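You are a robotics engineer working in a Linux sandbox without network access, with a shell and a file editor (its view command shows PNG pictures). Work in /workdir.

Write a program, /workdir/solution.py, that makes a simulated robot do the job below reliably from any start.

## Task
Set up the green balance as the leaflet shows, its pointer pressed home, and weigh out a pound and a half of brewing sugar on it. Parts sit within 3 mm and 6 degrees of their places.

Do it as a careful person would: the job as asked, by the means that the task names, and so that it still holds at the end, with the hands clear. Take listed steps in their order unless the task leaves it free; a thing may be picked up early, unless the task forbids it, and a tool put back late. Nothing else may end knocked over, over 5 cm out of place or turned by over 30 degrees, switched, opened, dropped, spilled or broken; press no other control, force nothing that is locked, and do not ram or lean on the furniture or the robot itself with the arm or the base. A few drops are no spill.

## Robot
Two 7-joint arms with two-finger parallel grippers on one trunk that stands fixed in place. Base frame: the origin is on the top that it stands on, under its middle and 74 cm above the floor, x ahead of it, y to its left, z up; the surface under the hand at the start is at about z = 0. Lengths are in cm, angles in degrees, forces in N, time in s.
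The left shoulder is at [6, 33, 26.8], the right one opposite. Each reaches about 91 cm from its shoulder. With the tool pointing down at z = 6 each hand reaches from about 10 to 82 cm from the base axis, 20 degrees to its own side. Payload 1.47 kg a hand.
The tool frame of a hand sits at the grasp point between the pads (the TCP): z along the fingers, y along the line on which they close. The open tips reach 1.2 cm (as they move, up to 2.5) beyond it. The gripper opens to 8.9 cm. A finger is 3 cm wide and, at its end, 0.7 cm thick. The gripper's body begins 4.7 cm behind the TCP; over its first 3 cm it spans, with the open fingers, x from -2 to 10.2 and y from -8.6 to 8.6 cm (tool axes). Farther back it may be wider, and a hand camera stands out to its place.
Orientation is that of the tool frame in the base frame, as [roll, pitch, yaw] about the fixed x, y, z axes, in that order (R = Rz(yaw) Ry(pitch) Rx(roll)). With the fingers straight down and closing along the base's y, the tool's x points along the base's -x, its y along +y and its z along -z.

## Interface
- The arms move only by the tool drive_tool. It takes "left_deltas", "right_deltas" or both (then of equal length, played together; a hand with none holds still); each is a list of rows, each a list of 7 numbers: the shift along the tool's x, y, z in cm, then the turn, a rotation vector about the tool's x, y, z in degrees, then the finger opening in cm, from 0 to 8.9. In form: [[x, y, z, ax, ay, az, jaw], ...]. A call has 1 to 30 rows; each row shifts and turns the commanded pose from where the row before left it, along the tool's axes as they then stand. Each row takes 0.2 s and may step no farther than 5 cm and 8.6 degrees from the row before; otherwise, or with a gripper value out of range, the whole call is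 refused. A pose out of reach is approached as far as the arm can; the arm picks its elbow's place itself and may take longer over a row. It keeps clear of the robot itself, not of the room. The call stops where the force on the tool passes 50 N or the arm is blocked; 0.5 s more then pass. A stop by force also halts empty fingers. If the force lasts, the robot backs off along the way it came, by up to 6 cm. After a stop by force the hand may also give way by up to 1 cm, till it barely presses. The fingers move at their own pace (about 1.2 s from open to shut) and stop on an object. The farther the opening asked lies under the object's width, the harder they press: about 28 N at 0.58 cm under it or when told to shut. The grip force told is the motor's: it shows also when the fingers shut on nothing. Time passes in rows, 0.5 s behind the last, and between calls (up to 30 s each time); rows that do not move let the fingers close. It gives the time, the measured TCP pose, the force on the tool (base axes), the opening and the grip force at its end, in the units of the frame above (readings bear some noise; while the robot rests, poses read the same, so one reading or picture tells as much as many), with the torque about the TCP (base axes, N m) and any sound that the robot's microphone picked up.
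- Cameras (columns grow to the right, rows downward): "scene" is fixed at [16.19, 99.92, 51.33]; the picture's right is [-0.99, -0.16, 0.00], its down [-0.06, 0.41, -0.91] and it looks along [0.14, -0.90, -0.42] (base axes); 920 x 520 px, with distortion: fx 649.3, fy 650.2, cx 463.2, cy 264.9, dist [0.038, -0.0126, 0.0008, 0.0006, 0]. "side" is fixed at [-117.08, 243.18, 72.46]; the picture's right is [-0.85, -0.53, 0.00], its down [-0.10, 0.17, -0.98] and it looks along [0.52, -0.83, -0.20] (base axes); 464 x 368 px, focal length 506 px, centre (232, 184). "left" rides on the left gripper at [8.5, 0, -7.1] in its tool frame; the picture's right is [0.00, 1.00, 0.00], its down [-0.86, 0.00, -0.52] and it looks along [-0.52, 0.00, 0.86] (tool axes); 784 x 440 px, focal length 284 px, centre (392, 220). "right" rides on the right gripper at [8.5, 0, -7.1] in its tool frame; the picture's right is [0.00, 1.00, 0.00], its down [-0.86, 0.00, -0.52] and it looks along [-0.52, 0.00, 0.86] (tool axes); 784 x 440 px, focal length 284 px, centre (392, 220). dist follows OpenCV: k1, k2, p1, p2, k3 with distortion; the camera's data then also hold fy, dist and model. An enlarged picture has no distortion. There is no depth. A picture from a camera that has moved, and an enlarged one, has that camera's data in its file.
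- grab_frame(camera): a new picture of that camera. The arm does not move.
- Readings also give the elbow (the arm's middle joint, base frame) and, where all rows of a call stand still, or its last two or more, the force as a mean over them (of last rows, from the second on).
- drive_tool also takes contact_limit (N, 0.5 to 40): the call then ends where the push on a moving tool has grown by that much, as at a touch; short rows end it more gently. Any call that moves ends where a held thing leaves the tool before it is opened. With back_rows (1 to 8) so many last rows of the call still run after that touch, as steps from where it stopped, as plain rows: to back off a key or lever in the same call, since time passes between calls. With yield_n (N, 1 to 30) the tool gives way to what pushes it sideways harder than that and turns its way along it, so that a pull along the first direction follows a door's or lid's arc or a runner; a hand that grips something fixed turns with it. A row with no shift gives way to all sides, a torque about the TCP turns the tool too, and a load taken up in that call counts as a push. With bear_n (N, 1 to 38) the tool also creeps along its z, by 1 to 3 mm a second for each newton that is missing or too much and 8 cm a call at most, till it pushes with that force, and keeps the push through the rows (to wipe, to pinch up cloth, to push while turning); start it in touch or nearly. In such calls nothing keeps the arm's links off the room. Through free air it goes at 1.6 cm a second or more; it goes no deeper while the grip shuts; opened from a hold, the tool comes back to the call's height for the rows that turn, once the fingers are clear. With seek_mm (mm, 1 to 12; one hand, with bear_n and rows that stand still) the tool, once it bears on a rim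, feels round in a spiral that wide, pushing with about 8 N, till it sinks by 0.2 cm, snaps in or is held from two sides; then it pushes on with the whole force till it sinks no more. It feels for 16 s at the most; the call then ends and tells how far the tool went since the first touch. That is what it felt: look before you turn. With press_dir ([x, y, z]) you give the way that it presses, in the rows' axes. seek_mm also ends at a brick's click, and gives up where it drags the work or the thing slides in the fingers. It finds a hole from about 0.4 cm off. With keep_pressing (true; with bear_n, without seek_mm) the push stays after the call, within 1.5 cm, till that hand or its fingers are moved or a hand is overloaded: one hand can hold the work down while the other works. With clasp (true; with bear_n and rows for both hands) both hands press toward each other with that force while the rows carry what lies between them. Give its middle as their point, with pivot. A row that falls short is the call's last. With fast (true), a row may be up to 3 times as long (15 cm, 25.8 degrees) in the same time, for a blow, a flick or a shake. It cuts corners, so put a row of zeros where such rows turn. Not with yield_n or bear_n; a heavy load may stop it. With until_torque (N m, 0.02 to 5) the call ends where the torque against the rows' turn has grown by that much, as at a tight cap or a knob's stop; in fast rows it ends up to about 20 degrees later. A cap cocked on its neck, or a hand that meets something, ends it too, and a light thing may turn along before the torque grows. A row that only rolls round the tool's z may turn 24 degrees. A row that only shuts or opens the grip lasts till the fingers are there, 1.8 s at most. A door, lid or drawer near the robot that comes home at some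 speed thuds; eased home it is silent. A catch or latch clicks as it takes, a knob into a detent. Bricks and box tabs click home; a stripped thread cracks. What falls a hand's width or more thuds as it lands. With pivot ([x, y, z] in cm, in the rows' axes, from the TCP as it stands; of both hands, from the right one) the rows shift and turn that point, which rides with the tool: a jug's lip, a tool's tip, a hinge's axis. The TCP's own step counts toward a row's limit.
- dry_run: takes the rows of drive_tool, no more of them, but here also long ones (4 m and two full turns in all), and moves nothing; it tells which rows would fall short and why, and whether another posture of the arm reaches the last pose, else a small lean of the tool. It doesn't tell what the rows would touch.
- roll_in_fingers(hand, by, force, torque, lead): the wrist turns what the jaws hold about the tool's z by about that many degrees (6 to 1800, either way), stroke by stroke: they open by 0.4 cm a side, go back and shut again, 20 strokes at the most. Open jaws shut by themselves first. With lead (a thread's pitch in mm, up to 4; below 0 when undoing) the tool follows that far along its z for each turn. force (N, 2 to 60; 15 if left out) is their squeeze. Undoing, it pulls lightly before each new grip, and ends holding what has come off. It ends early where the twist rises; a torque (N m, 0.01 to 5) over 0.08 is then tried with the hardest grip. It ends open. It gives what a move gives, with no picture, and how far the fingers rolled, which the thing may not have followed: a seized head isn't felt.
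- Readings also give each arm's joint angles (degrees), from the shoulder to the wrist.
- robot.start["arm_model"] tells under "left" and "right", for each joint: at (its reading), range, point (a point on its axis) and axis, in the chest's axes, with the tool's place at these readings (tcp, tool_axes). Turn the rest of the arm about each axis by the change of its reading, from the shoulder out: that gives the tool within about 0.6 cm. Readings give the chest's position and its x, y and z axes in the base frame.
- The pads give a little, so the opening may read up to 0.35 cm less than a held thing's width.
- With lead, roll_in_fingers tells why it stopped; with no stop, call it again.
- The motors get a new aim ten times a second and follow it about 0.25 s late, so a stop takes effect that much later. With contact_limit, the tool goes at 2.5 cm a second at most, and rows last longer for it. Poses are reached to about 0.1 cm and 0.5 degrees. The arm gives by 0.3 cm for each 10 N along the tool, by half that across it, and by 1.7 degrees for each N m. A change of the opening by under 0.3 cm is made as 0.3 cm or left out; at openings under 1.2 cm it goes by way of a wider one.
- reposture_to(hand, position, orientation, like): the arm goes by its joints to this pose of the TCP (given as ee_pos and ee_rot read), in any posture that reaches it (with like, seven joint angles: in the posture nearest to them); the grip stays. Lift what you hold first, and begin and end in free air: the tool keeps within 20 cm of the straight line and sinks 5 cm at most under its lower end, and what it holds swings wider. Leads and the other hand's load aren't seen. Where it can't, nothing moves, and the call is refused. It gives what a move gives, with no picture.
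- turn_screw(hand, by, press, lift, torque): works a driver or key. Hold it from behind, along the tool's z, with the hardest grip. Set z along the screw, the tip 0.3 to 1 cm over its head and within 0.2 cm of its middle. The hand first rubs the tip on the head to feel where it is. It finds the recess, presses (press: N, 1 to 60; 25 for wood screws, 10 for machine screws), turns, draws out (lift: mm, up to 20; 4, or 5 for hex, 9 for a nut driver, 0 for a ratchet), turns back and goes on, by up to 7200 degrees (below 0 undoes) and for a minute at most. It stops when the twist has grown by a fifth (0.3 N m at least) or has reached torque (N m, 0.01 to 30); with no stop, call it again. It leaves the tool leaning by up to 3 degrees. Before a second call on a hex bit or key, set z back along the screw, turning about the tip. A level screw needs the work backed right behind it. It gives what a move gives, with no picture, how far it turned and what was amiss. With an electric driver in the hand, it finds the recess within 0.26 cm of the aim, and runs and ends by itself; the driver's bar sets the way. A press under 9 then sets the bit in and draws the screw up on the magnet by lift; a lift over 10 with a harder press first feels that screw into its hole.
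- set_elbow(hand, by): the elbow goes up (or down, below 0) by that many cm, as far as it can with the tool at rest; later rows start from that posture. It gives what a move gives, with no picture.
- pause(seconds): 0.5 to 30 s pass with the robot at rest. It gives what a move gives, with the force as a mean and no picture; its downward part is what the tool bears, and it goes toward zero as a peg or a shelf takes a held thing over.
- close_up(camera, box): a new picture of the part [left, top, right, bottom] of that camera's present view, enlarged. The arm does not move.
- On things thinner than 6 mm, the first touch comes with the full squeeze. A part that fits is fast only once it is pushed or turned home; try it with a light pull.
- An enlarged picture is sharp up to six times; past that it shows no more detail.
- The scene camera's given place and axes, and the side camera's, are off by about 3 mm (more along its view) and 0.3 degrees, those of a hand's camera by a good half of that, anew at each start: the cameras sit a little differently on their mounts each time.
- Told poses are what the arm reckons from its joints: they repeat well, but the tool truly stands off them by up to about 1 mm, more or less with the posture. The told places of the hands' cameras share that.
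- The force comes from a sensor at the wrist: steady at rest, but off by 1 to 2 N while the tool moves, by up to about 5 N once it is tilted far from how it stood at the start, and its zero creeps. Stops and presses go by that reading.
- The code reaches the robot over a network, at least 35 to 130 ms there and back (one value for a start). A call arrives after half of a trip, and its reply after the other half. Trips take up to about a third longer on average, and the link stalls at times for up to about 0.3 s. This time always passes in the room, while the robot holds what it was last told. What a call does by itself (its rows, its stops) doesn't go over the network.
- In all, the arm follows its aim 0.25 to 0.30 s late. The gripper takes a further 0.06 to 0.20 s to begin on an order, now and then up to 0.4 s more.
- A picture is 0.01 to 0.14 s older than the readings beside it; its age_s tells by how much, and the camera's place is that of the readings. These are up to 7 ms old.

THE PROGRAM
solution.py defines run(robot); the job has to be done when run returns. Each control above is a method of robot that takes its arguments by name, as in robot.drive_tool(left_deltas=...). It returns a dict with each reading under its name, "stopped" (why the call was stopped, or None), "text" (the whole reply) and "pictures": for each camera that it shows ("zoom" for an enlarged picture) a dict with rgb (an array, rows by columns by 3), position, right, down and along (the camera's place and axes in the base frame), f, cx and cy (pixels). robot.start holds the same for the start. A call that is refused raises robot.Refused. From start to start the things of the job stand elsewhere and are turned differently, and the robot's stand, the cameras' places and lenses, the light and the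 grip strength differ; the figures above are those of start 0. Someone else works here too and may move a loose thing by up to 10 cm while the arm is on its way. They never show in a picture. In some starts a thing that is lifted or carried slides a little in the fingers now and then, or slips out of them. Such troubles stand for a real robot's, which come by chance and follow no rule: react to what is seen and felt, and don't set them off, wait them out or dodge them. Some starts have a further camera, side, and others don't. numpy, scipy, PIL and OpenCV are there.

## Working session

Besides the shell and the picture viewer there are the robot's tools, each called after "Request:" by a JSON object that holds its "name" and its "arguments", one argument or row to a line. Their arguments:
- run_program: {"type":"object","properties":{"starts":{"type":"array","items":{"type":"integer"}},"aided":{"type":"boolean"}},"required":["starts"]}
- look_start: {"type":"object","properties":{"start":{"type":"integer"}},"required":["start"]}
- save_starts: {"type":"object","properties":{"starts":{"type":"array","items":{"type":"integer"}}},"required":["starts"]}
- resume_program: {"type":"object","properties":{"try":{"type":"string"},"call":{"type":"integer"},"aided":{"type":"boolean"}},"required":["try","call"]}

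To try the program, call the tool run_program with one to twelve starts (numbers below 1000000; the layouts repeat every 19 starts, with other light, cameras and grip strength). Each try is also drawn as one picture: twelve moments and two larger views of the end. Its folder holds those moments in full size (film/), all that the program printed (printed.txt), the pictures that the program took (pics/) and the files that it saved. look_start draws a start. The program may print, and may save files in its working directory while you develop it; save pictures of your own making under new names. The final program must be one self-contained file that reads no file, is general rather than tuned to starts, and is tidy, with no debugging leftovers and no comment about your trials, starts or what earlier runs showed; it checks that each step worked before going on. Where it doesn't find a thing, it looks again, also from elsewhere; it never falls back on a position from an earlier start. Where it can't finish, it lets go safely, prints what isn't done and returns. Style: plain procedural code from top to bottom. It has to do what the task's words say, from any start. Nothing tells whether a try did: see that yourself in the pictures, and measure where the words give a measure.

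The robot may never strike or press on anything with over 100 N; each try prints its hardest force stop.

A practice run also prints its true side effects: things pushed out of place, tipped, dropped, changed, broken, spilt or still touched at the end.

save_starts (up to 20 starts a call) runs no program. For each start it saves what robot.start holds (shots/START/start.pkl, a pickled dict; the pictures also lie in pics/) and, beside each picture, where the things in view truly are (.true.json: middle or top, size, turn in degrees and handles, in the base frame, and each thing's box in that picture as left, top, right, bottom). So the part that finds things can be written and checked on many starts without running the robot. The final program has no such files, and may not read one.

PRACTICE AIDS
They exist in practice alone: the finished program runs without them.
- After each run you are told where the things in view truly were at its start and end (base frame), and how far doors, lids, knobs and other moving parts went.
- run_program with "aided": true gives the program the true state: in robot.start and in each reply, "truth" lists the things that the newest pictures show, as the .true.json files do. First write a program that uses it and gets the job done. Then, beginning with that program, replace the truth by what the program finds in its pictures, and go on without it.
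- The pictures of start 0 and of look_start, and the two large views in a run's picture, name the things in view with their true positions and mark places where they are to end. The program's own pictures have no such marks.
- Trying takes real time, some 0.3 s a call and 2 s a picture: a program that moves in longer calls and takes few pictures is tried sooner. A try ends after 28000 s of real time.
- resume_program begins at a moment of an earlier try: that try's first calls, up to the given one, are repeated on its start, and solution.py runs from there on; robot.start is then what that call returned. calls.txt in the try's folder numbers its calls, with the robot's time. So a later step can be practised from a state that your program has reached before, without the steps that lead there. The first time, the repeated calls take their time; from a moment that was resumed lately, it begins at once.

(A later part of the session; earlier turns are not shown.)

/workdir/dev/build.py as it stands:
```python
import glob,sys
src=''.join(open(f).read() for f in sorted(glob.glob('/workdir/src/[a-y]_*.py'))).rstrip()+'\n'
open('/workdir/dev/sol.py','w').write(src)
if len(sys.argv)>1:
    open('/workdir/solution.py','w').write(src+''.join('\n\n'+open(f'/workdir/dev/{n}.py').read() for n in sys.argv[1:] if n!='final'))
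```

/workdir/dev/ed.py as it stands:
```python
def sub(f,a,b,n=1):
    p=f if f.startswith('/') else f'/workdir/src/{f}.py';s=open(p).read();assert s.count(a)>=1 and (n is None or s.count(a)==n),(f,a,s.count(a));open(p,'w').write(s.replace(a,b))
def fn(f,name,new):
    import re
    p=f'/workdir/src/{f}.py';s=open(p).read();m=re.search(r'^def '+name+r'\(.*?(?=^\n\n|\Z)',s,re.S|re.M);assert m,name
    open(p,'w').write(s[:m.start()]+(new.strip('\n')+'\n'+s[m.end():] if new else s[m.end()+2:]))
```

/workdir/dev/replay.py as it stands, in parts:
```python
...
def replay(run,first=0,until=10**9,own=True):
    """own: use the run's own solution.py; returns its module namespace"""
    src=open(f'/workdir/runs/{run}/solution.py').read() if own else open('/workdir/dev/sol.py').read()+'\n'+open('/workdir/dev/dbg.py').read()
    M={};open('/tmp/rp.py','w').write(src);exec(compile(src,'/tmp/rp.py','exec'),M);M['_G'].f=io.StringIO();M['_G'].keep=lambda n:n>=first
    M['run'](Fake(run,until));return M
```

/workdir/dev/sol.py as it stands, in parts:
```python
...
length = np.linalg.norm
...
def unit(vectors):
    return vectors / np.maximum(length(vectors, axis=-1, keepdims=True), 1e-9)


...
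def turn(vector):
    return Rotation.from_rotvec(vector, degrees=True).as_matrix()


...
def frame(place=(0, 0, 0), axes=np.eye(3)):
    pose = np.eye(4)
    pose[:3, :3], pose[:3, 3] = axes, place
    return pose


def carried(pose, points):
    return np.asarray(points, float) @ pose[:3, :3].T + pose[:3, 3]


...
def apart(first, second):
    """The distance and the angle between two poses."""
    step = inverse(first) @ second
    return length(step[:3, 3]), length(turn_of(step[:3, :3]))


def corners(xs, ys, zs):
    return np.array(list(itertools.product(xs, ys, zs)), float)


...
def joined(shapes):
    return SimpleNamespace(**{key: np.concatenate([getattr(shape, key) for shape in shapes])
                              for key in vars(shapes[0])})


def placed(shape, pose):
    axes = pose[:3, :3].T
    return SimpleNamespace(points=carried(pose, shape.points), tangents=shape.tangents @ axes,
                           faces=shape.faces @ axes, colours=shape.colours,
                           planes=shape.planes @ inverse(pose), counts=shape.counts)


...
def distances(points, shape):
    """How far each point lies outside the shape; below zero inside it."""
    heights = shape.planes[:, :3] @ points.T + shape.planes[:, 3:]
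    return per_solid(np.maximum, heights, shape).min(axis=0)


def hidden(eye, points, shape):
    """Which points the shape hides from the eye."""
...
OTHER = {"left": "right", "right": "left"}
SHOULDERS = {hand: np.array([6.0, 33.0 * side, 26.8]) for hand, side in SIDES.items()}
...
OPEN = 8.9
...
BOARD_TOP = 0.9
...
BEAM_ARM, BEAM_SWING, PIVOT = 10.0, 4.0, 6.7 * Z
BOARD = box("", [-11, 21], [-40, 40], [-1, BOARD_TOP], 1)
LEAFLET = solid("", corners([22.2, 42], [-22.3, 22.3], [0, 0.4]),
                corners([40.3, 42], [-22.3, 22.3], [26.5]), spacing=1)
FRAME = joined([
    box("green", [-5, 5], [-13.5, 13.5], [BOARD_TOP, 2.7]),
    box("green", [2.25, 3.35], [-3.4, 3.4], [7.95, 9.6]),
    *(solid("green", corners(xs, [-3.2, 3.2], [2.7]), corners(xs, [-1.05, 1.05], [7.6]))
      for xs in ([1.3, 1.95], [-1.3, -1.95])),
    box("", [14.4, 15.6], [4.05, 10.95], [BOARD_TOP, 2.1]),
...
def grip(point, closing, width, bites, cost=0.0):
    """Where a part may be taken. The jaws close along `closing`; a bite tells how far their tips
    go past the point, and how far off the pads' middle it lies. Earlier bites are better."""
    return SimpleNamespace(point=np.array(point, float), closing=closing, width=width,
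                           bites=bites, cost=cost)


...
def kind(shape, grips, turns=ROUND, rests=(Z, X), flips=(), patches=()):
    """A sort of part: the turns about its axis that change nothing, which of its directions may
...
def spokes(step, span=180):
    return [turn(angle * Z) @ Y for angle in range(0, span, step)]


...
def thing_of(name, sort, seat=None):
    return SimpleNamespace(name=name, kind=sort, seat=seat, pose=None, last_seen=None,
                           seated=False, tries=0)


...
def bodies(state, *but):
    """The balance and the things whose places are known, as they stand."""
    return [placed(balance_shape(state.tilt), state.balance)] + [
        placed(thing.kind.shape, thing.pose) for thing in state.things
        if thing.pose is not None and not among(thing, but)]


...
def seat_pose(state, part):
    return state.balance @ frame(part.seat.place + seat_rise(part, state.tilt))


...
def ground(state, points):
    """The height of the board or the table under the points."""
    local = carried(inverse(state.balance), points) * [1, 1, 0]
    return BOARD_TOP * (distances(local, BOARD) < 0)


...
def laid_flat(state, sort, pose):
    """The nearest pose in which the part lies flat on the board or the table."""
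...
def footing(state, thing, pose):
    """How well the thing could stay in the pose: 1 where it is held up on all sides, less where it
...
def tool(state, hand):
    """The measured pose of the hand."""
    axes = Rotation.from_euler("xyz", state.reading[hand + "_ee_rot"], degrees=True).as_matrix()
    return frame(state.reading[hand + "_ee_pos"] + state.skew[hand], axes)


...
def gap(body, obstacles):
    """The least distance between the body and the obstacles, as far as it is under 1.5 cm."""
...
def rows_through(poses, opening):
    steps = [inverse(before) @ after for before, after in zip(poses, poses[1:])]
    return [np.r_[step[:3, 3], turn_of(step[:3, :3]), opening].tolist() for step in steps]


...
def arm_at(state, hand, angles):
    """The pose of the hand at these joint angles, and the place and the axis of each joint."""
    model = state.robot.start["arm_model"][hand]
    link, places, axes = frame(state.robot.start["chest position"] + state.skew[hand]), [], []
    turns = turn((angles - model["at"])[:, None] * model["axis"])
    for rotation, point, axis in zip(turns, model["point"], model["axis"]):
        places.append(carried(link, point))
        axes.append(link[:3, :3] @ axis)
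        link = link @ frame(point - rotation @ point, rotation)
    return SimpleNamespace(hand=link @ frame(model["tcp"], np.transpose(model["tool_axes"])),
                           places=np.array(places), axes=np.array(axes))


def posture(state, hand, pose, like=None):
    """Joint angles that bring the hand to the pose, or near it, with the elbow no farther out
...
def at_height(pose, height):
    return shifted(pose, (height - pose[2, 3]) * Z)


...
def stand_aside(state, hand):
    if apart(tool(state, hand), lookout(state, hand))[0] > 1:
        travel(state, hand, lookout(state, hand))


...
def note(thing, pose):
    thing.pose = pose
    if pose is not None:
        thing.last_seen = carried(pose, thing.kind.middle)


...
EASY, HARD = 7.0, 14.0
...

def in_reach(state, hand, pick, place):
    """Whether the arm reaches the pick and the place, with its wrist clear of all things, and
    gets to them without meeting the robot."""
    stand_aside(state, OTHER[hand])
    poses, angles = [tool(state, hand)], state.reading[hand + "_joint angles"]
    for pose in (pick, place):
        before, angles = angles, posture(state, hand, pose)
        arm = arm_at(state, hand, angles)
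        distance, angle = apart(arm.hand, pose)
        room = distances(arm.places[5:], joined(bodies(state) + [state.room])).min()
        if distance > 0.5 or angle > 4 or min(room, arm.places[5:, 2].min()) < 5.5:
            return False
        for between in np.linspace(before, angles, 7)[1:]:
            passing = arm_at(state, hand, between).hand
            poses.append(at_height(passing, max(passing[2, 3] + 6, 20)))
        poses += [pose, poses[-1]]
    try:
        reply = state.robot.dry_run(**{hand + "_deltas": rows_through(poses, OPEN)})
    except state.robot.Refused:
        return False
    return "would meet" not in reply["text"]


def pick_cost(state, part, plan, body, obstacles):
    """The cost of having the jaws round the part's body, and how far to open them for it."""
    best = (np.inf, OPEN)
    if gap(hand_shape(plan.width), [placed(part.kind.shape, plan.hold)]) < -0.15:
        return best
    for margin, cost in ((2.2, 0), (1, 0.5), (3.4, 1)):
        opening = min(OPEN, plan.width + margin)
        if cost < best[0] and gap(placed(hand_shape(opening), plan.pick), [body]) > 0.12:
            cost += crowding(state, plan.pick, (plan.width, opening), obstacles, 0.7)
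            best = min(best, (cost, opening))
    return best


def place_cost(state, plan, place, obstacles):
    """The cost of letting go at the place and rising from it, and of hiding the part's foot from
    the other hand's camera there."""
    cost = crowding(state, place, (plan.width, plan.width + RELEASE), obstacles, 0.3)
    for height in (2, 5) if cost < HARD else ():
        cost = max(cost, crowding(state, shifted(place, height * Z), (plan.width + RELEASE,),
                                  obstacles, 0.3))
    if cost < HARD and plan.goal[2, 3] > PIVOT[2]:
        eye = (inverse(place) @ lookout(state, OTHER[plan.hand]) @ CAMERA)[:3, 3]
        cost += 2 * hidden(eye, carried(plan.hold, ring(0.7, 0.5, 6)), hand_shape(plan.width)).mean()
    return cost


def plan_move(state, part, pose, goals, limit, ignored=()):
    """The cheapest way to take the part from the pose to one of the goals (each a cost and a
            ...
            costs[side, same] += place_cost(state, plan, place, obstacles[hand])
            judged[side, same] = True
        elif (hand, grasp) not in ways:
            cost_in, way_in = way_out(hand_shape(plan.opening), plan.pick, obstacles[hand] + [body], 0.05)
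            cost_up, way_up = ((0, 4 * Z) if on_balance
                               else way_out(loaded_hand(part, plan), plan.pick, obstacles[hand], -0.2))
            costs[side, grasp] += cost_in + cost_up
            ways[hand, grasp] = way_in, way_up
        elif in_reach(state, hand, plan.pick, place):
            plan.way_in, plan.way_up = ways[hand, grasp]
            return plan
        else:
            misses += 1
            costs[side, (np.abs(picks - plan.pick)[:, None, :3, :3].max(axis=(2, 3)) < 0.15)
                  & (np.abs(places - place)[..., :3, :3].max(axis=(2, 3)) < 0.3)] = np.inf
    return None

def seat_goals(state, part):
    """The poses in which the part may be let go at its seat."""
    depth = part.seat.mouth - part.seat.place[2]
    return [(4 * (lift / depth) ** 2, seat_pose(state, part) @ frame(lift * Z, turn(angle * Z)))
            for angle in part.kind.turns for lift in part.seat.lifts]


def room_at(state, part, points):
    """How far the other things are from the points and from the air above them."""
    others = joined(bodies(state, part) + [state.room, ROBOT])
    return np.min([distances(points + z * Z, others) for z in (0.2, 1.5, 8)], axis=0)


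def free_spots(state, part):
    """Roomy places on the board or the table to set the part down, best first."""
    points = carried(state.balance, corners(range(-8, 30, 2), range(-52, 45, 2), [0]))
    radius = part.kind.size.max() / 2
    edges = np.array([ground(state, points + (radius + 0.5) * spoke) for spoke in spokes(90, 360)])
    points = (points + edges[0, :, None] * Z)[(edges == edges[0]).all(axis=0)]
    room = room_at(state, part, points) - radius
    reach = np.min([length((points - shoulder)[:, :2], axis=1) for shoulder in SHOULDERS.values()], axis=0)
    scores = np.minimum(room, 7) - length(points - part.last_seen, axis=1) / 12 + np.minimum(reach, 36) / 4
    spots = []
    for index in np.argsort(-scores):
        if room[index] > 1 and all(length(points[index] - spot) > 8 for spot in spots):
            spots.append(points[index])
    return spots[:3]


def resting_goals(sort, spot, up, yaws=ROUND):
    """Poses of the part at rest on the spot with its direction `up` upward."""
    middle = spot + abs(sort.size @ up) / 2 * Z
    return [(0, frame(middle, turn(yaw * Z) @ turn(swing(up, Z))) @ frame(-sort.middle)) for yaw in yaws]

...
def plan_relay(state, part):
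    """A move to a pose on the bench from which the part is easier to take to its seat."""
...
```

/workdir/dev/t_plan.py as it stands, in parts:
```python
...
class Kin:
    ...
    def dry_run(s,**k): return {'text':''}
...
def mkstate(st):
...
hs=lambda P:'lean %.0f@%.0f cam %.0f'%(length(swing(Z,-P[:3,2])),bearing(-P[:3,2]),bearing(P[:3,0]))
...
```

```bash
cd /workdir/dev && cat replay.py rec.py hs.py t_plan.py | head -120; awk -F'[][]' '($2>=452 && $2<=454)' ../runs/014_start56/log.txt | cut -c1-200
```

```text
import os,sys,io;os.environ['REPLAY']='1'
from u import *
class Done(Exception): pass
class Fake:
    class Refused(Exception): pass
    def __init__(s,run,until):
        s.start,s.calls=pickle.load(open(glob.glob(f'/workdir/runs/{run}/rec.pkl')[0],'rb'));s.i=0;s.until=until
    def __getattr__(s,n):
        def call(**k):
            if s.i>=min(len(s.calls),s.until): raise Done('end of recording')
            m,kk,r=s.calls[s.i];s.i+=1
            if m!=n: raise Done(f'diverged {m} {n}')
            if r is None: raise s.Refused('x')
            return {**r,'pictures':{c:{**p,'rgb':cv2.imdecode(p['rgb'],1)} for c,p in r['pictures'].items()}}
        return call
def replay(run,first=0,until=10**9,own=True):
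    """own: use the run's own solution.py; returns its module namespace"""
    src=open(f'/workdir/runs/{run}/solution.py').read() if own else open('/workdir/dev/sol.py').read()+'\n'+open('/workdir/dev/dbg.py').read()
    M={};open('/tmp/rp.py','w').write(src);exec(compile(src,'/tmp/rp.py','exec'),M);M['_G'].f=io.StringIO();M['_G'].keep=lambda n:n>=first
    M['run'](Fake(run,until));return M
import pickle,sys,numpy as np,cv2,glob
np.set_printoptions(precision=2,suppress=True,linewidth=200)
def rec(run): return pickle.load(open(f'/workdir/runs/{run}/rec.pkl','rb'))
from u import *
import pickle
def load(run): return pickle.load(open(f'/workdir/dev/h_{run}.pkl','rb'))
def unpack(e):
    S=SimpleNamespace(things=kit(),balance=e['balance'],room=e['room'],random=np.random.default_rng(0),tilt=e.get('tilt',0),poor_picks=[])
    for t,(p,s) in zip(S.things,e['things']): note(t,p);t.seated=s
    if 'tilt' not in e: S.tilt=tilt_with(S)
    V=[]
    for d in e['views']:
        v=SimpleNamespace(**d);v.rgb=cv2.imdecode(d['rgb'],-1).astype(np.float32)/100;v.maps=colour_maps(v.rgb);V.append(v)
    return S,[t for t in S.things if t.name==e['name']][0],V
KEY={'pan':'brass pan','weight dish':'dish'}
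def tr(e,th,P=None):
    key='brewing' if 'brewing' in th.name else 'granul' if 'granul' in th.name else KEY.get(th.name,th.name)
    c=[t for t in e['truth'] if key in t['name']]
    return c and min(c,key=lambda t:0 if P is None else length(t['centre']-carried(P,th.kind.middle)))
from u import *
import pickle
def truth(st):
    T={}
    for f in glob.glob(f'/workdir/shots/{st}/pics/*.true.json'):
        for t in json.load(open(f))['things']: T[t['name'],tuple(np.round(t['centre']))]=t
    return list(T.values())
KEY={'pan':'brass pan','weight dish':'dish'}
class Kin:
    Refused=KeyError
    def __init__(s):
        s.start=pickle.load(open('/workdir/dev/start.pkl','rb'));s.r=dict(s.start,stopped=None);s.S=SimpleNamespace(robot=s,skew={h:np.zeros(3) for h in SIDES});s.trace=[];s.n=0
    def dry_run(s,**k): return {'text':''}
    def put(s,h,q,P):
        s.r[h+'_joint angles']=list(q);s.r[h+'_ee_pos']=list(P[:3,3]);s.r[h+'_ee_rot']=list(Rotation.from_matrix(P[:3,:3]).as_euler('xyz',True));s.trace.append((h,q,P))
    def reposture_to(s,hand,like,**k):
        s.n+=1
        for q in np.linspace(s.r[hand+'_joint angles'],like,7)[1:]: s.put(hand,q,arm_at(s.S,hand,q).hand)
        return s.r
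    def drive_tool(s,**k):
        s.n+=1;h='left' if 'left_deltas' in k else 'right';P=toolof(s.r,h)
        for row in k[h+'_deltas']:
            P=P@frame(row[:3],turn(row[3:6]));s.put(h,posture(s.S,h,P,np.array(s.r[h+'_joint angles'])),P)
        return s.r
def mkstate(st):
    T=truth(st);B=np.array([t for t in T if t['name']=='balance beam'][0]['centre'])*[1,1,0]
    S=SimpleNamespace(things=kit(),tilt=0,poor_picks=[],random=np.random.default_rng(0),balance=frame(B),robot=Kin(),skew={h:np.zeros(3) for h in SIDES},opening={h:OPEN for h in SIDES});S.reading=S.robot.r
    S.room=placed(joined([LEAFLET,box('',[41,60],[-90,90],[-5,90],30),box('',[-90,90],[-80,-62],[-5,90],30)]),S.balance)
    for th in S.things:
        key='brewing' if 'brewing' in th.name else 'granul' if 'granul' in th.name else KEY.get(th.name,th.name)
        c=[t for t in T if key in t['name']]
        if c:
            t=c[0];T.remove(t);k=th.kind
            if t['tilt']>60:
                R=turn(Z*(t['yaw']-90*(key=='pointer')))@turn(Y*90);P=frame(t['centre']-R@k.middle,R)
            else: P=truepose(t,k)
            note(th,P if 'plate' in th.name else laid_flat(S,k,P))
    return S
hs=lambda P:'lean %.0f@%.0f cam %.0f'%(length(swing(Z,-P[:3,2])),bearing(-P[:3,2]),bearing(P[:3,0]))
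if __name__=='__main__':
  for st in map(int,sys.argv[1:]):
    S=mkstate(st);print('==',st)
    for th in S.things:
        if not th.seat: continue
        take_handiest(S,th)
        if th.pose is not None:
            t=time.time();p=plan_move(S,th,th.pose,seat_goals(S,th),HARD)
            d=lambda p:p and '%s %.1f w%.1f o%.1f pick %s place %s z%.2f in %s up %s'%(p.hand[0],p.cost,p.width,p.opening,hs(p.pick),hs(p.goal@inverse(p.hold)),p.goal[2,3],p.way_in.round(0),p.way_up.round(0))
            if not p or p.cost>1.5 or time.time()-t>5: print(th.name[:10],'%.0fs'%(time.time()-t),d(p))
            if not p or p.cost>EASY:
                t=time.time();q=plan_relay(S,th);print('   relay %.0fs'%(time.time()-t),d(q),q and q.goal[:3,3])
                if not q and not p: t=time.time();q=plan_nudge(S,th);print('   nudge %.0fs'%(time.time()-t),d(q),q and q.goal[:3,3]);o,q=plan_clearing(S,th);print('   clear',o.name,d(q))
        th.seated=True;note(th,seat_pose(S,th));tip_beam(S,tilt_with(S))
[452]  search half-pound w [26.17 39.22  1.9 ] tilt 0 yaw -66 sup [0.95 0.72] err [0.07 0.12 0.  ] true tilt 0 yaw -174.0 0s
[453]  plan half-pound w 0s None
[454]  plan half-pound w 0s left cost 0.1 w 4.6 open 6.8 pick [26.36 39.47  3.71] lean 10@54 cam -126 place [26.36 39.47 23.71] lean 10@54 cam -126 goal [26.17 39.22 20.9 ] in [0. 0. 4.] up [0. 0. 4.]
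```

```bash
cd /workdir/dev && cat > /tmp/r1.py <<'EOF'
from replay import *
import pickle
M=replay('014_start56',0,453);S=M['_G'].state
for t in S.things: print(t.name,t.seated,t.last_seen)
th=S.things[5]
o=M['in_reach']
def ir(state,hand,pick,place):
    for pose in (pick,place):
        a=M['posture'](state,hand,pose);arm=M['arm_at'](state,hand,a)
        print(hand,np.round(apart(arm.hand,pose),2),a.round(),distances(arm.places[5:], joined(M['bodies'](state) + [state.room])).min().round(1),end=' | ')
    print();return False
M['in_reach']=ir
print(M['plan_move'](S,th,th.pose,M['seat_goals'](S,th),14))
print(S.robot.start['arm_model']['left']['range'])
EOF
PYTHONPATH=. python /tmp/r1.py 2>&1 | cut -c1-200 | head -40
```

```text
Traceback (most recent call last):
  File "/tmp/r1.py", line 1, in <module>
    from replay import *
  File "/workdir/dev/replay.py", line 2, in <module>
    from u import *
  File "/workdir/dev/u.py", line 3, in <module>
    from v import *
  File "/workdir/dev/v.py", line 1, in <module>
    import pickle,cv2,numpy as np,glob
ModuleNotFoundError: No module named 'cv2'
```

```bash
cd /workdir/dev && cp /tmp/r1.py r1.py && python r1.py 2>&1 | cut -c1-200 | head -40
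```

```text
CRASH
scale plate True [33.36  5.13 11.32]
pointer True [30.55  5.23 10.28]
weight dish True [30.62 15.15  9.13]
pan True [30.38 -4.84 10.41]
one-pound weight True [30.49 15.12  9.91]
half-pound weight False [26.17 39.22  1.9 ]
first pack of brewing sugar False [ 47.52 -16.3    6.8 ]
second pack of brewing sugar False [ 40.93 -32.68   6.8 ]
third pack of brewing sugar False [ 29.67 -43.03   2.55]
quarter-pound weight False [47.1  24.21  1.75]
pack of granulated sugar False [47.55 -6.83  5.7 ]
left [1.12 3.32] [-17. -25.  -0. 176.  -0.  32. -23.] 16.2 | left [0.01 0.08] [ 17. -27.  20. 157.  12.  50. -33.] 14.7 | 
left [1.12 3.32] [-17. -25.  -0. 176.  -0.  32. -38.] 16.2 | left [0.01 0.08] [ 17. -27.  20. 157.  12.  50. -48.] 14.7 | 
left [1.12 3.32] [-17. -25.  -0. 176.  -0.  32. -53.] 16.2 | left [0.01 0.08] [ 17. -27.  20. 157.  12.  50. -63.] 14.7 | 
left [1.12 3.32] [-17. -25.  -0. 176.  -0.  32. -68.] 16.2 | left [0.01 0.08] [ 17. -27.  20. 157.  12.  50. -78.] 14.7 | 
left [1.12 3.33] [-17. -25.  -0. 176.  -0.  32.  97.] 16.2 | left [0.01 0.08] [ 17. -27.  20. 157.  12.  50.  87.] 14.7 | 
left [1.12 3.32] [-17. -25.  -0. 176.  -0.  32. -83.] 16.2 | left [0.01 0.08] [ 17. -27.  20. 157.  12.  50. -93.] 14.7 | 
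left [1.12 3.33] [-17. -25.  -0. 176.  -0.  32. 112.] 16.2 | left [0.01 0.08] [ 17. -27.  20. 157.  12.  50. 102.] 14.7 | 
left [1.12 3.33] [-17. -25.  -0. 176.  -0.  32. 127.] 16.2 | left [0.01 0.08] [ 17. -27.  20. 157.  12.  50. 117.] 14.7 | 
left [1.12 3.33] [-17. -25.  -0. 176.  -0.  32.  82.] 16.2 | left [0.01 0.08] [ 17. -27.  20. 157.  12.  50.  87.] 14.7 | 
left [1.12 3.32] [-17. -25.  -0. 176.  -0.  32. -98.] 16.2 | left [0.01 0.08] [ 17. -27.  20. 157.  12.  50. -93.] 14.7 | 
left [1.12 3.32] [-17. -25.  -0. 176.  -0.  32.  -8.] 16.2 | left [0.01 0.08] [ 17. -27.  20. 157.  12.  50. -33.] 14.7 | 
left [1.12 3.32] [-17. -25.  -0. 176.  -0.  32. -53.] 16.2 | left [0.01 0.08] [ 17. -27.  20. 157.  12.  50. -33.] 14.7 | 
left [1.12 3.32] [-17. -25.  -0. 176.  -0.  32. -68.] 16.2 | left [0.01 0.08] [ 17. -27.  20. 157.  12.  50. -48.] 14.7 | 
left [1.12 3.33] [-17. -25.  -0. 176.  -0.  32.  67.] 16.2 | left [0.01 0.08] [ 17. -27.  20. 157.  12.  50.  87.] 14.7 | 
left [1.12 3.33] [-17. -25.  -0. 176.  -0.  32.  97.] 16.2 | left [0.01 0.08] [ 17. -27.  20. 157.  12.  50. 117.] 14.7 | 
left [1.12 3.32] [-17. -25.  -0. 176.  -0.  32. -83.] 16.2 | left [0.01 0.08] [ 17. -27.  20. 157.  12.  50. -63.] 14.7 | 
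left [1.12 3.32] [ -17.  -25.   -0.  176.   -0.   32. -113.] 16.2 | left [0.01 0.08] [ 17. -27.  20. 157.  12.  50. -93.] 14.7 | 
left [1.12 3.32] [-17. -25.  -0. 176.  -0.  32.   7.] 16.2 | left [0.01 0.08] [ 17. -27.  20. 157.  12.  50. -33.] 14.7 | 
left [1.12 3.32] [-17. -25.  -0. 176.  -0.  32. -23.] 16.2 | left [0.01 0.08] [ 17. -27.  20. 157.  12.  50. -63.] 14.7 | 
left [1.12 3.32] [-17. -25.  -0. 176.  -0.  32. -38.] 16.2 | left [0.01 0.08] [ 17. -27.  20. 157.  12.  50. -78.] 14.7 | 
None
[[-175.0, 175.0], [-116.0, 118.0], [-175.0, 175.0], [-3.0, 181.0], [-175.0, 175.0], [-95.0, 178.0], [-175.0, 175.0]]
```

```bash
cd /workdir/dev && cat > e1.py <<'EOF'
from ed import *
fn('g_plan','in_reach','''
def in_reach(state, hand, pose):
    """Whether the arm reaches the pose, with its wrist clear of all things."""
    arm = arm_at(state, hand, posture(state, hand, pose))
    distance, angle = apart(arm.hand, pose)
    room = distances(arm.places[5:], joined(bodies(state) + [state.room])).min()
    return distance < 0.5 and angle < 4 and min(room, arm.places[5:, 2].min()) > 5.5


def clear_of_robot(state, hand, pick, place):
    """Whether the arm gets to the pick and on to the place without meeting the robot."""
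    stand_aside(state, OTHER[hand])
    poses, angles = [tool(state, hand)], state.reading[hand + "_joint angles"]
    for pose in (pick, place):
        before, angles = angles, posture(state, hand, pose)
        for between in np.linspace(before, angles, 7)[1:]:
            passing = arm_at(state, hand, between).hand
            poses.append(at_height(passing, max(passing[2, 3] + 6, 20)))
        poses += [pose, poses[-1]]
    try:
        reply = state.robot.dry_run(**{hand + "_deltas": rows_through(poses, OPEN)})
    except state.robot.Refused:
        return False
    return "would meet" not in reply["text"]
''')
sub('g_plan','''            best = min(best, (cost, opening))
    return best
''','''            best = min(best, (cost, opening))
    return best if best[0] < HARD and in_reach(state, plan.hand, plan.pick) else (np.inf, OPEN)
''')
sub('g_plan','''    if cost < HARD and plan.goal[2, 3] > PIVOT[2]:
''','''    if cost >= HARD or not in_reach(state, plan.hand, place):
        return np.inf
    if plan.goal[2, 3] > PIVOT[2]:
''')
sub('g_plan','elif in_reach(state, hand, plan.pick, place):','elif clear_of_robot(state, hand, plan.pick, place):')
fn('g_plan','free_spots','''
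def free_spots(state, part):
    """Places on the board or the table to set the part down: first those that are roomy, near
    and easy to reach, with neither the balance nor the leaflet on the way."""
    points = carried(state.balance, corners(range(-8, 30, 2), range(-52, 45, 2), [0]))
    radius = part.kind.size.max() / 2
    edges = np.array([ground(state, points + (radius + 0.5) * spoke) for spoke in spokes(90, 360)])
    points = (points + edges[0, :, None] * Z)[(edges == edges[0]).all(axis=0)]
    room = room_at(state, part, points) - radius
    reach = np.min([length((points - joint)[:, :2], axis=1) for joint in SHOULDERS.values()], 0)
    between = placed(joined([FRAME, LEAFLET]), state.balance)
    scores = (np.minimum(room, 7) + np.minimum(reach, 36) / 4
              - length(points - part.last_seen, axis=1) / 12
              - 2 * hidden(part.last_seen, points + Z, between))
    spots = []
    for index in np.argsort(-scores):
        if room[index] > 1 and all(length(points[index] - spot) > 8 for spot in spots):
            spots.append(points[index])
    return spots[:3]
''')
fn('g_plan','plan_nudge','''
def good_pushes(state, part):
    """Shifts along which the part can slide, those that gain the most room first."""
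    body, pushes = placed(part.kind.shape, part.pose), []
    foot = np.r_[part.last_seen[:2], body.points[:, 2].min() + 0.3]
    ledges = [placed(BOARD, state.balance)] if foot[2] < BOARD_TOP - 0.15 else []
    obstacles = bodies(state, part) + [state.room] + ledges
    for spoke in spokes(30, 360):
        shifts = np.outer(range(2, 27, 2), state.balance[:3, :3] @ spoke)
        free = [gap(placed(body, frame(shift + 0.5 * Z)), obstacles) > -0.15 for shift in shifts]
        room = np.min([room_at(state, part, foot + shifts),
                       *(distances(foot + shifts, ledge) for ledge in ledges)], axis=0)
        gains = np.minimum(room, 6) - length(shifts, axis=1) / 10 + state.random.uniform()
        if free[0]:
            best = gains[np.logical_and.accumulate(free)].argmax()
            pushes.append((gains[best], shifts[best] + unit(shifts[best])))
    return [shift for _, shift in sorted(pushes, key=lambda push: -push[0])[:7]]


def plan_nudge(state, part):
    """A stroke of the finger tips, from behind the part, that pushes it towards more room."""
    body = placed(part.kind.shape, part.pose)
    foot = np.r_[part.last_seen[:2], body.points[:, 2].min()]
    for push in good_pushes(state, part):
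        grips = []
        for height in (0.3, 1.05):
            behind = foot + height * Z - np.outer(np.arange(-3, 12, 0.6), unit(push))
            touching = np.flatnonzero(distances(behind + 0.2 * Z, body) < 0.2)
            grips += [grip(point, spoke, 0.0, ((0, 0), (0, 1.35)), height + index / 2)
                      for last in touching[-1:] for spoke in spokes(15)
                      for index, point in enumerate(behind[last + 1:last + 5])]
        plan = grips and plan_move(state, thing_of(part.name, kind(body, grips)), frame(),
                                   [(0, frame(push))], HARD, [part])
        if plan:
            return plan
    return None
''')
EOF
python e1.py && python build.py && cat > t_drop.py <<'EOF'
from t_plan import *
d=lambda p:p and '%s %.1f w%.1f pick %s %s goal %s'%(p.hand[0],p.cost,p.width,hs(p.pick),p.pick[:3,3].round(1),p.goal[:3,3].round(1))
def trial(S,th,depth=4):
    for i in range(depth):
        t=time.time();p=plan_move(S,th,th.pose,seat_goals(S,th),HARD)
        q=None if p and p.cost<EASY else plan_relay(S,th)
        if p or q: print('   %.0fs'%(time.time()-t),'direct',d(p),'relay',d(q));return True
        q=plan_nudge(S,th);print('   %.0fs nudge'%(time.time()-t),d(q))
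        if not q: return False
        P=q.goal@th.pose;F=laid_flat(S,th.kind,P);note(th,F if footing(S,th,F)>0 else P)
    return False
def lying(S,th,x,y,z,yaw):
    R=turn(Z*yaw)@turn(Y*90);note(th,frame(carried(S.balance,[x,y,z])-R@th.kind.middle,R))
if __name__=='__main__':
  for c in [(21.72,10,.73,88),(21.72,0,.73,-90),(21.72,-12,.73,-90),(3.5,0,3.43,90),(-3.5,1,3.43,70),(0,6,3.43,0),(0,-8,3.43,90),(3,-9,3.43,40),(5.75,3,1.63,90),(-5.75,3,1.63,90),(-11.75,0,.73,90),(13.6,7,1.63,90)]:
    S=mkstate(15);th=S.things[0];th.seated=True;note(th,seat_pose(S,th));th=S.things[1];lying(S,th,*c);print(c);trial(S,th)
EOF
python t_drop.py 2>&1 | cut -c1-220 & python t_plan.py 0 1 16 18 2>&1 > /tmp/tp.txt; wait; cut -c1-200 /tmp/tp.txt
```

```text
Still running in the background as job /tmp/bash_jobs.1000/da60788c89ce (pid 5810).
```

```bash
cat /tmp/bash_jobs.1000/da60788c89ce/stdout; cat /tmp/tp.txt | cut -c1-200; top -bn1 | head -12
```

```text
== 0
pointer 4s None
   relay 8s None None
   nudge 3s r 7.5 w0.0 o1.0 pick lean 50@-120 cam 60 place lean 50@-120 cam 60 z0.00 in [-2. -3.  3.] up [0. 0. 4.] [-1.5 -2.6  0. ]
   clear pointer None
half-pound 1s l 3.8 w4.6 o6.8 pick lean 40@97 cam -83 place lean 40@60 cam -120 z11.10 in [0. 0. 4.] up [0. 0. 4.]
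third pack 0s None
   relay 0s r 4.8 w5.3 o7.5 pick lean 20@-27 cam -27 place lean 70@-135 cam 45 z0.00 in [0. 0. 4.] up [0. 0. 4.] [ 58.5 -31.    0. ]
== 1
pointer 4s None
   relay 28s r 9.5 w0.5 o1.4 pick lean 28@-168 cam -38 place lean 28@-2 cam 128 z1.63 in [0. 0. 4.] up [0. 0. 4.] [ 48.48 -30.98   1.63]
== 16
pointer 3s None
   relay 10s None None
   nudge 56s None None
   clear third pack of brewing sugar r 0.0 w5.3 o7.5 pick lean 0@-180 cam -0 place lean 0@165 cam -15 z0.00 in [0. 0. 4.] up [0. 0. 4.]
== 18
pointer 3s r 6.7 w0.5 o2.7 pick lean 22@84 cam 114 place lean 70@160 cam -20 z7.55 in [0. 0. 4.] up [0. 2. 5.]
third pack 0s r 3.9 w5.3 o7.5 pick lean 70@111 cam -69 place lean 20@-0 cam -0 z10.00 in [0. 0. 4.] up [0. 0. 4.]
top - 11:04:13 up  5:18,  0 users,  load average: 1.00, 1.06, 1.23
Tasks: 83 total, 2 running, 81 sleep, 0 d-sleep, 0 stopped, 0 zombie
%Cpu(s): 47.6 us,  4.8 sy,  0.0 ni, 45.2 id,  2.4 wa,  0.0 hi,  0.0 si,  0.0 st 
MiB Mem :   3984.7 total,   3450.0 free,    412.4 used,    357.5 buff/cache     
MiB Swap:      0.0 total,      0.0 free,      0.0 used.   3572.3 avail Mem 

  PID USER      PR  NI    VIRT    RES    SHR S  %CPU  %MEM     TIME+ COMMAND
 5816 agent     20   0  530772 133292  53228 R  99.0   3.3   9:44.94 python3.13
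    1 root      10 -10   67052  13952   9956 S   4.9   0.3   1:24.09 process_a+
   43 root      39  19       0      0      0 S   4.9   0.0   0:08.40 khugepaged
    2 root      20   0       0      0      0 S   0.0   0.0   0:00.00 kthreadd
    3 root      20   0       0      0      0 S   0.0   0.0   0:00.00 pool_work+
```

```bash
cd /workdir; awk -F'[][]' '($2>=125 && $2<=268)' runs/014_start54/log.txt | cut -c1-220 | head -24; awk -F'[][]' '($2>=130 && $2<=215)' runs/014_start76/log.txt | cut -c1-220 | head -14; sleep 120; cat /tmp/bash_jobs.1000/da60788c89ce/stdout | head -40
```

```text
[129]  search pointer [ 42.93 -17.3    1.63] tilt 90 yaw -8 sup [0.84 0.56] err [0.13 0.2  0.03] true tilt 90 yaw -98.0 0s
[130]  plan pointer 3s None
[131]  plan pointer 4s right cost 5.4 w 0.5 open 2.7 pick [ 42.79 -17.73   4.13] lean 22@-162 cam -12 place [ 42.79 -17.73  24.13] lean 22@-162 cam -12 goal [ 40.16 -16.92  21.63] in [-2. -1.  5.] up [0. 0. 4.]
[132]  plan pointer 3s right cost 7.6 w 0.5 open 2.7 pick [ 42.79 -17.73   4.13] lean 22@-162 cam 168 place [ 56.76 -33.32   3.23] lean 22@26 cam -4 goal [ 59.48 -33.76   0.73] in [-2. -1.  5.] up [0. 0. 4.]
[133]  plan pointer 2s right cost 5.3 w 0.5 open 2.7 pick [ 55.86 -33.76   3.01] lean 30@-180 cam -0 place [28.64 -0.96 11.17] lean 60@-150 cam -150 goal [30.6   0.18  7.55] in [0. 0. 4.] up [0. 0. 4.]
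[148]  pick True 0.69 [-0.02 -0.01  0.  ] w 0.48 26.2
[158]  hold 0.00 0.00 0.64 0.64 shift [ 0.08 -0.01 -0.13] [-0.1  0.8 -0.3] err [0.17 0.21 0.09] true tilt 90 yaw 88.0
[161]  lower short 0.07 of 0.60 F [-2.1, -0.4, 2.9] off [0.03 0.07]
[180]  search pointer [ 56.77 -33.48   0.73] tilt 90 yaw 180 sup [0.84 0.56] err [0.17 0.12 0.03] true tilt 89 yaw 88.0 0s
[182]  plan pointer 2s right cost 5.3 w 0.5 open 2.7 pick [ 55.95 -33.48   3.01] lean 30@180 cam -0 place [28.64 -0.96 11.17] lean 60@-150 cam -150 goal [30.6   0.18  7.55] in [0. 0. 4.] up [0. 0. 4.]
[194]  pick True 0.72 [-0.04  0.03  0.  ] w 0.41 25.9
[212]  hold 0.52 0.51 0.78 0.78 shift [-0.03  0.01 -0.04] [ 0.1 -1.1 -0.1] err [0.12 0.23 0.05] true tilt 1 yaw -123.0
[215]    STOP right [28.58, -1.05, 12.13] F [5.4, 0.6, 1.0] w 0.41 row 7 (right changed by as much as was asked; th  
[215]  lower short 0.96 of 1.05 F [5.4, 0.6, 1.0] off [0.01 0.08]
[219]    STOP right [28.67, -1.16, 12.18] F [5.1, 0.7, 1.2] w 0.41 row 5 (right changed by as much as was asked; th  
[219]  lower short 1.01 of 1.05 F [5.1, 0.7, 1.2] off [-0.03 -0.03]
[223]    STOP right [28.63, -1.0, 12.18] F [5.4, 0.6, 1.3] w 0.41 row 6 (right changed by as much as was asked; th  
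[223]  lower short 1.01 of 1.05 F [5.4, 0.6, 1.3] off [-0.01  0.01]
[227]    STOP right [28.53, -1.0, 12.12] F [5.8, 1.0, 1.4] w 0.41 row 7 (right changed by as much as was asked; th  
[227]  lower short 0.95 of 1.05 F [5.8, 1.0, 1.4] off [0.03 0.01]
[231]  lower short -0.02 of 1.05 F [5.2, 0.5, 1.1] off [0.06 0.02]
[253]  seat_error pointer 0.24 0.57 0.51 0.65 0.72 0.72 [-0.01  0.    0.12] [30.59  0.18 10.27] tilt 0 yaw 0 err [0.09 0.18 0.07] true tilt 0 yaw -123.0
[263]     left [30.61, -0.1, 11.64] F [-0.9, 2.2, 11.5] w 0.92   12
[264]     left [30.72, -0.19, 11.58] F [-3.4, 4.8, 19.6] w 0.92   20
[137]  search pointer [41.29 -8.3   1.63] tilt 90 yaw 148 sup [0.92 0.63] err [-0.21  0.2   0.03] true tilt 89 yaw -121.0 0s
[138]  plan pointer 3s None
[138]  plan pointer 8s None
[139]  plan pointer 3s right cost 7.1 w 0.0 open 1.0 pick [41.93 -7.18  3.81] lean 50@-120 cam 60 place [ 39.43 -11.51   3.81] lean 50@-120 cam 60 goal [-2.5  -4.33  0.  ] in [-2. -3.  3.] up [0. 0. 4.]
[155] == NUDGE [-2.5  -4.33  0.  ]
[172]  search pointer [ 40.75 -11.98   1.63] tilt 90 yaw -174 sup [0.92 0.63] err [-0.15  0.22  0.03] true tilt 89 yaw 97.0 0s
[181]  search pointer [ 40.74 -11.98   1.63] tilt 90 yaw -174 sup [0.92 0.63] err [-0.16  0.22  0.03] true tilt 89 yaw 97.0 0s
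[183]  plan pointer 3s right cost 6.4 w 0.5 open 1.4 pick [ 39.92 -12.07   3.91] lean 30@-174 cam -174 place [29.66  3.01 11.17] lean 60@-105 cam 75 goal [30.26  5.21  7.55] in [-2. -0.  4.] up [0. 0. 4.]
[198]  pick True 0.73 [-0.06  0.04  0.  ] w 0.41 25.7
(21.72, 10, 0.73, 88)
   12s nudge l 3.4 w0.0 pick lean 10@15 cam -165 [51.3 15.6  3.7] goal [0. 3. 0.]
   10s nudge l 3.4 w0.0 pick lean 10@15 cam -165 [51.3 18.6  3.7] goal [0. 3. 0.]
   16s nudge l 9.0 w0.0 pick lean 50@150 cam -30 [51.3 27.7  3.7] goal [-0. -3.  0.]
   16s nudge l 7.9 w0.0 pick lean 60@165 cam -15 [50.8 24.6  3.4] goal [-0. -3.  0.]
(21.72, 0, 0.73, -90)
   16s nudge l 4.5 w0.0 pick lean 10@15 cam -165 [51.3  8.6  3.7] goal [0. 3. 0.]
   14s nudge l 4.5 w0.0 pick lean 10@15 cam -165 [51.3 11.6  3.7] goal [0. 3. 0.]
   13s nudge l 3.9 w0.0 pick lean 10@15 cam -165 [51.3 20.6  3.7] goal [-0. -3.  0.]
   12s nudge l 3.9 w0.0 pick lean 10@15 cam -165 [51.3 17.6  3.7] goal [-0. -3.  0.]
(21.72, -12, 0.73, -90)
   28s nudge None
(3.5, 0, 3.43, 90)
   32s nudge l 8.6 w0.0 pick lean 50@30 cam -150 [34.9  5.7  5.6] goal [ 0. 21.  0.]
   3s direct l 4.4 w0.5 pick lean 50@90 cam -90 [34.  32.4  3.8] goal [30.5 10.   7.6] relay None
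(-3.5, 1, 3.43, 70)
   13s direct None relay l 4.7 w1.4 pick lean 10@160 cam -110 [25.6  8.5  5.7] goal [59.3 48.   0.7]
(0, 6, 3.43, 0)
   132s direct None relay l 5.4 w1.4 pick lean 30@-180 cam -0 [27.6 16.   5.8] goal [38.5 30.   1.6]
(0, -8, 3.43, 90)
   91s nudge None
(3, -9, 3.43, 40)
   85s nudge None
(5.75, 3, 1.63, 90)
   34s nudge l 12.6 w0.0 pick lean 50@-0 cam 180 [37.3  7.6  4.6] goal [ 0. 19.  0.]
   3s direct l 4.4 w0.5 pick lean 50@90 cam -90 [36.2 33.4  3.8] goal [30.5 10.   7.6] relay None
(-5.75, 3, 1.63, 90)
   41s nudge l 4.9 w0.0 pick lean 10@-0 cam 180 [23.8  8.8  4.6] goal [ 0. 19.  0.]
   2s direct l 4.4 w0.5 pick lean 50@90 cam -90 [24.8 33.4  3.8] goal [30.5 10.   7.6] relay None
(-11.75, 0, 0.73, 90)
   10s direct None relay r 8.7 w0.5 pick lean 20@-180 cam -90 [17.9 11.1  3.1] goal [ 45.3 -34.    0.7]
(13.6, 7, 1.63, 90)
   19s direct None relay l 7.1 w5.6 pick lean 0@-90 cam 180 [43.3 17.   3.3] goal [53.3 54.   0.7]
== 0
pointer 4s None
   relay 8s None None
   nudge 3s r 7.5 w0.0 o1.0 pick lean 50@-120 cam 60 place lean 50@-120 cam 60 z0.00 in [-2. -3.  3.] up [0. 0. 4.] [-1.5 -2.6  0. ]
   clear pointer None
half-pound 1s l 3.8 w4.6 o6.8 pick lean 40@97 cam -83 place lean 40@60 cam -120 z11.10 in [0. 0. 4.] up [0. 0. 4.]
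third pack 0s None
```

```bash
cd /workdir/dev && cat > e1.py <<'EOF'
from ed import *
fn('g_plan','good_pushes','''
def good_pushes(state, part):
    """Strokes along which the part can slide, those that gain it the most room first."""
    body, pushes = placed(part.kind.shape, part.pose), []
    foot = np.r_[part.last_seen[:2], body.points[:, 2].min() + 0.3]
    board = placed(BOARD, state.balance)
    obstacles = bodies(state, part) + [state.room, board]
    for spoke in spokes(30, 360):
        shifts = np.outer(range(2, 27, 2), state.balance[:3, :3] @ spoke)
        free = [gap(placed(body, frame(shift + 0.5 * Z)), obstacles) > -0.15 for shift in shifts]
        gains = (np.minimum(room_at(state, part, foot + shifts), 6)
                 + np.minimum(distances(foot + shifts, board), 2) * (foot[2] < BOARD_TOP)
                 - length(shifts, axis=1) / 10 + state.random.uniform())
        if free[0]:
            best = gains[np.logical_and.accumulate(free)].argmax()
            pushes.append((gains[best], shifts[best] + 3 * unit(shifts[best])))
    return [shift for _, shift in sorted(pushes, key=lambda push: -push[0])[:7]]
''')
EOF
python e1.py && python build.py dbg && cat > r1.py <<'EOF'
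from t_drop import *
for c in [(21.72,10,.73,88),(21.72,0,.73,-90)]:
    S=mkstate(15);th=S.things[0];th.seated=True;note(th,seat_pose(S,th));th=S.things[1];lying(S,th,*c);print(c);trial(S,th)
EOF
python r1.py | cut -c1-200 & python t_plan.py 0 | cut -c1-200; wait; sed -n 178,184p ../runs/014_start72/calls.txt | cut -c1-150
```

```text
== 0
pointer 4s None
   relay 11s None None
   nudge 5s r 7.5 w0.0 o1.0 pick lean 50@-120 cam 60 place lean 50@-120 cam 60 z0.00 in [-2. -3.  3.] up [0. 0. 4.] [-2.5  -4.33  0.  ]
   clear pointer None
half-pound 1s l 3.8 w4.6 o6.8 pick lean 40@97 cam -83 place lean 40@60 cam -120 z11.10 in [0. 0. 4.] up [0. 0. 4.]
third pack 0s None
   relay 0s r 4.8 w5.3 o7.5 pick lean 20@-27 cam -27 place lean 70@-135 cam 45 z0.00 in [0. 0. 4.] up [0. 0. 4.] [ 58.5 -31.    0. ]
(21.72, 10, 0.73, 88)
   12s nudge l 3.4 w0.0 pick lean 10@15 cam -165 [51.3 15.6  3.7] goal [0. 5. 0.]
   13s nudge l 3.9 w0.0 pick lean 10@15 cam -165 [51.3 20.6  3.7] goal [0. 5. 0.]
   15s nudge l 5.8 w0.0 pick lean 10@30 cam -150 [51.4 24.7  3.7] goal [0. 7. 0.]
   33s nudge l 3.1 w0.0 pick lean 0@-165 cam 15 [53.5 42.1  2.7] goal [-0. -5.  0.]
(21.72, 0, 0.73, -90)
   13s nudge l 4.5 w0.0 pick lean 10@15 cam -165 [51.3  8.6  3.7] goal [0. 5. 0.]
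   15s nudge l 7.2 w0.0 pick lean 10@30 cam -150 [51.4 13.3  3.7] goal [ 0. 29.  0.]
   7s direct None relay l 3.9 w5.6 pick lean 0@-27 cam 0 [53.  44.   2.4] goal [59.3 48.   0.7]
178 283.4 s reposture_to
179 283.5 s close_up
180 285.1 s reposture_to
181 285.3 s close_up
182 288.3 s reposture_to
183 289.3 s reposture_to
184 291.0 s reposture_to
```

Request:
{"name": "resume_program", "arguments": {
  "try": "014_start72",
  "call": 180,
  "aided": true
}}

```text
start 72: the program ran to its end; ended at 1614 s after 790 calls; force stops 0; side effects: none; picture: runs/015_start72/film.png
truly, at the start (base frame, cm): scale plate middle [45.5, 17.5, 3.8], turned -90.0 degrees; round weight dish middle [27.0, 42.7, 1.8], turned 114.0 degrees; long brass pan middle [18.4, -2.8, 2.2], turned -8.0 degrees; one-pound weight middle [48.7, 36.3, 2.1], turned 122.0 degrees; half-pound weight middle [37.9, 49.1, 1.9], turned -41.0 degrees; half-pound brewing sugar pack middle [26.2, -22.5, 6.8], turned -76.0 degrees; half-pound brewing sugar pack middle [48.1, -18.9, 6.8], turned -167.0 degrees; half-pound brewing sugar pack middle [37.9, -11.3, 6.8], turned -2.0 degrees; red pointer middle [49.0, 10.2, 1.6], turned -56.0 degrees; weight spike middle [30.5, 20.0, 8.8], turned to 0.0 degrees (shut -5.0, open 5.0); quarter-pound weight middle [47.0, 29.0, 1.8], turned -90.0 degrees; half-pound granulated sugar pack middle [47.5, -2.0, 5.7], turned -90.0 degrees; pan cradle middle [30.5, 0.0, 8.5], turned to 0.0 degrees (shut -5.0, open 5.0); balance leaflet middle [62.5, 10.0, 13.3], turned -90.0 degrees; balance beam middle [30.5, 10.0, 6.7], turned to -0.0 degrees (shut -4.0, open 4.0); kitchen balance middle [30.5, 10.0, 5.3], turned -90.0 degrees
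truly, at the end (base frame, cm): scale plate middle [33.3, 10.0, 11.3], turned -90.0 degrees; round weight dish middle [30.5, 20.0, 9.8], turned 56.0 degrees; long brass pan middle [30.5, 0.0, 10.3], turned -90.0 degrees; one-pound weight middle [30.5, 20.0, 10.6], turned 97.0 degrees; half-pound weight middle [30.5, 19.9, 12.9], turned -94.0 degrees; half-pound brewing sugar pack middle [30.7, 0.0, 15.1], turned -90.0 degrees; half-pound brewing sugar pack middle [24.5, -0.1, 15.1], turned -90.0 degrees; half-pound brewing sugar pack middle [36.7, -0.1, 15.1], turned 0.0 degrees; red pointer middle [30.5, 10.0, 10.1], turned -167.0 degrees; pan cradle middle [30.5, 0.0, 8.4], turned to 0.4 degrees (shut -5.0, open 5.0); weight spike middle [30.5, 20.0, 8.8], turned to 0.4 degrees (shut -5.0, open 5.0); half-pound granulated sugar pack middle [47.5, -2.0, 5.7], turned -90.0 degrees; quarter-pound weight middle [47.0, 29.0, 1.8], turned -90.0 degrees; balance beam middle [30.5, 10.0, 6.7], turned to -0.4 degrees (shut -4.0, open 4.0); kitchen balance middle [30.5, 10.0, 5.3], turned -90.0 degrees; grey work board middle [35.5, 10.0, 1.1], turned -90.0 degrees
truly, parts that move: weight spike turns from -5 (shut) to 5 (open) degrees: 0 at the start, -4 to 3.7 on the way, 0.4 at the end; pan cradle turns from -5 (shut) to 5 (open) degrees: 0 at the start, -4 to 3.7 on the way, 0.4 at the end; balance beam turns from -4 (shut) to 4 (open) degrees: -0 at the start, -3.7 to 4 on the way, -0.4 at the end
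The balance is set up and the sugar weighed out.
```

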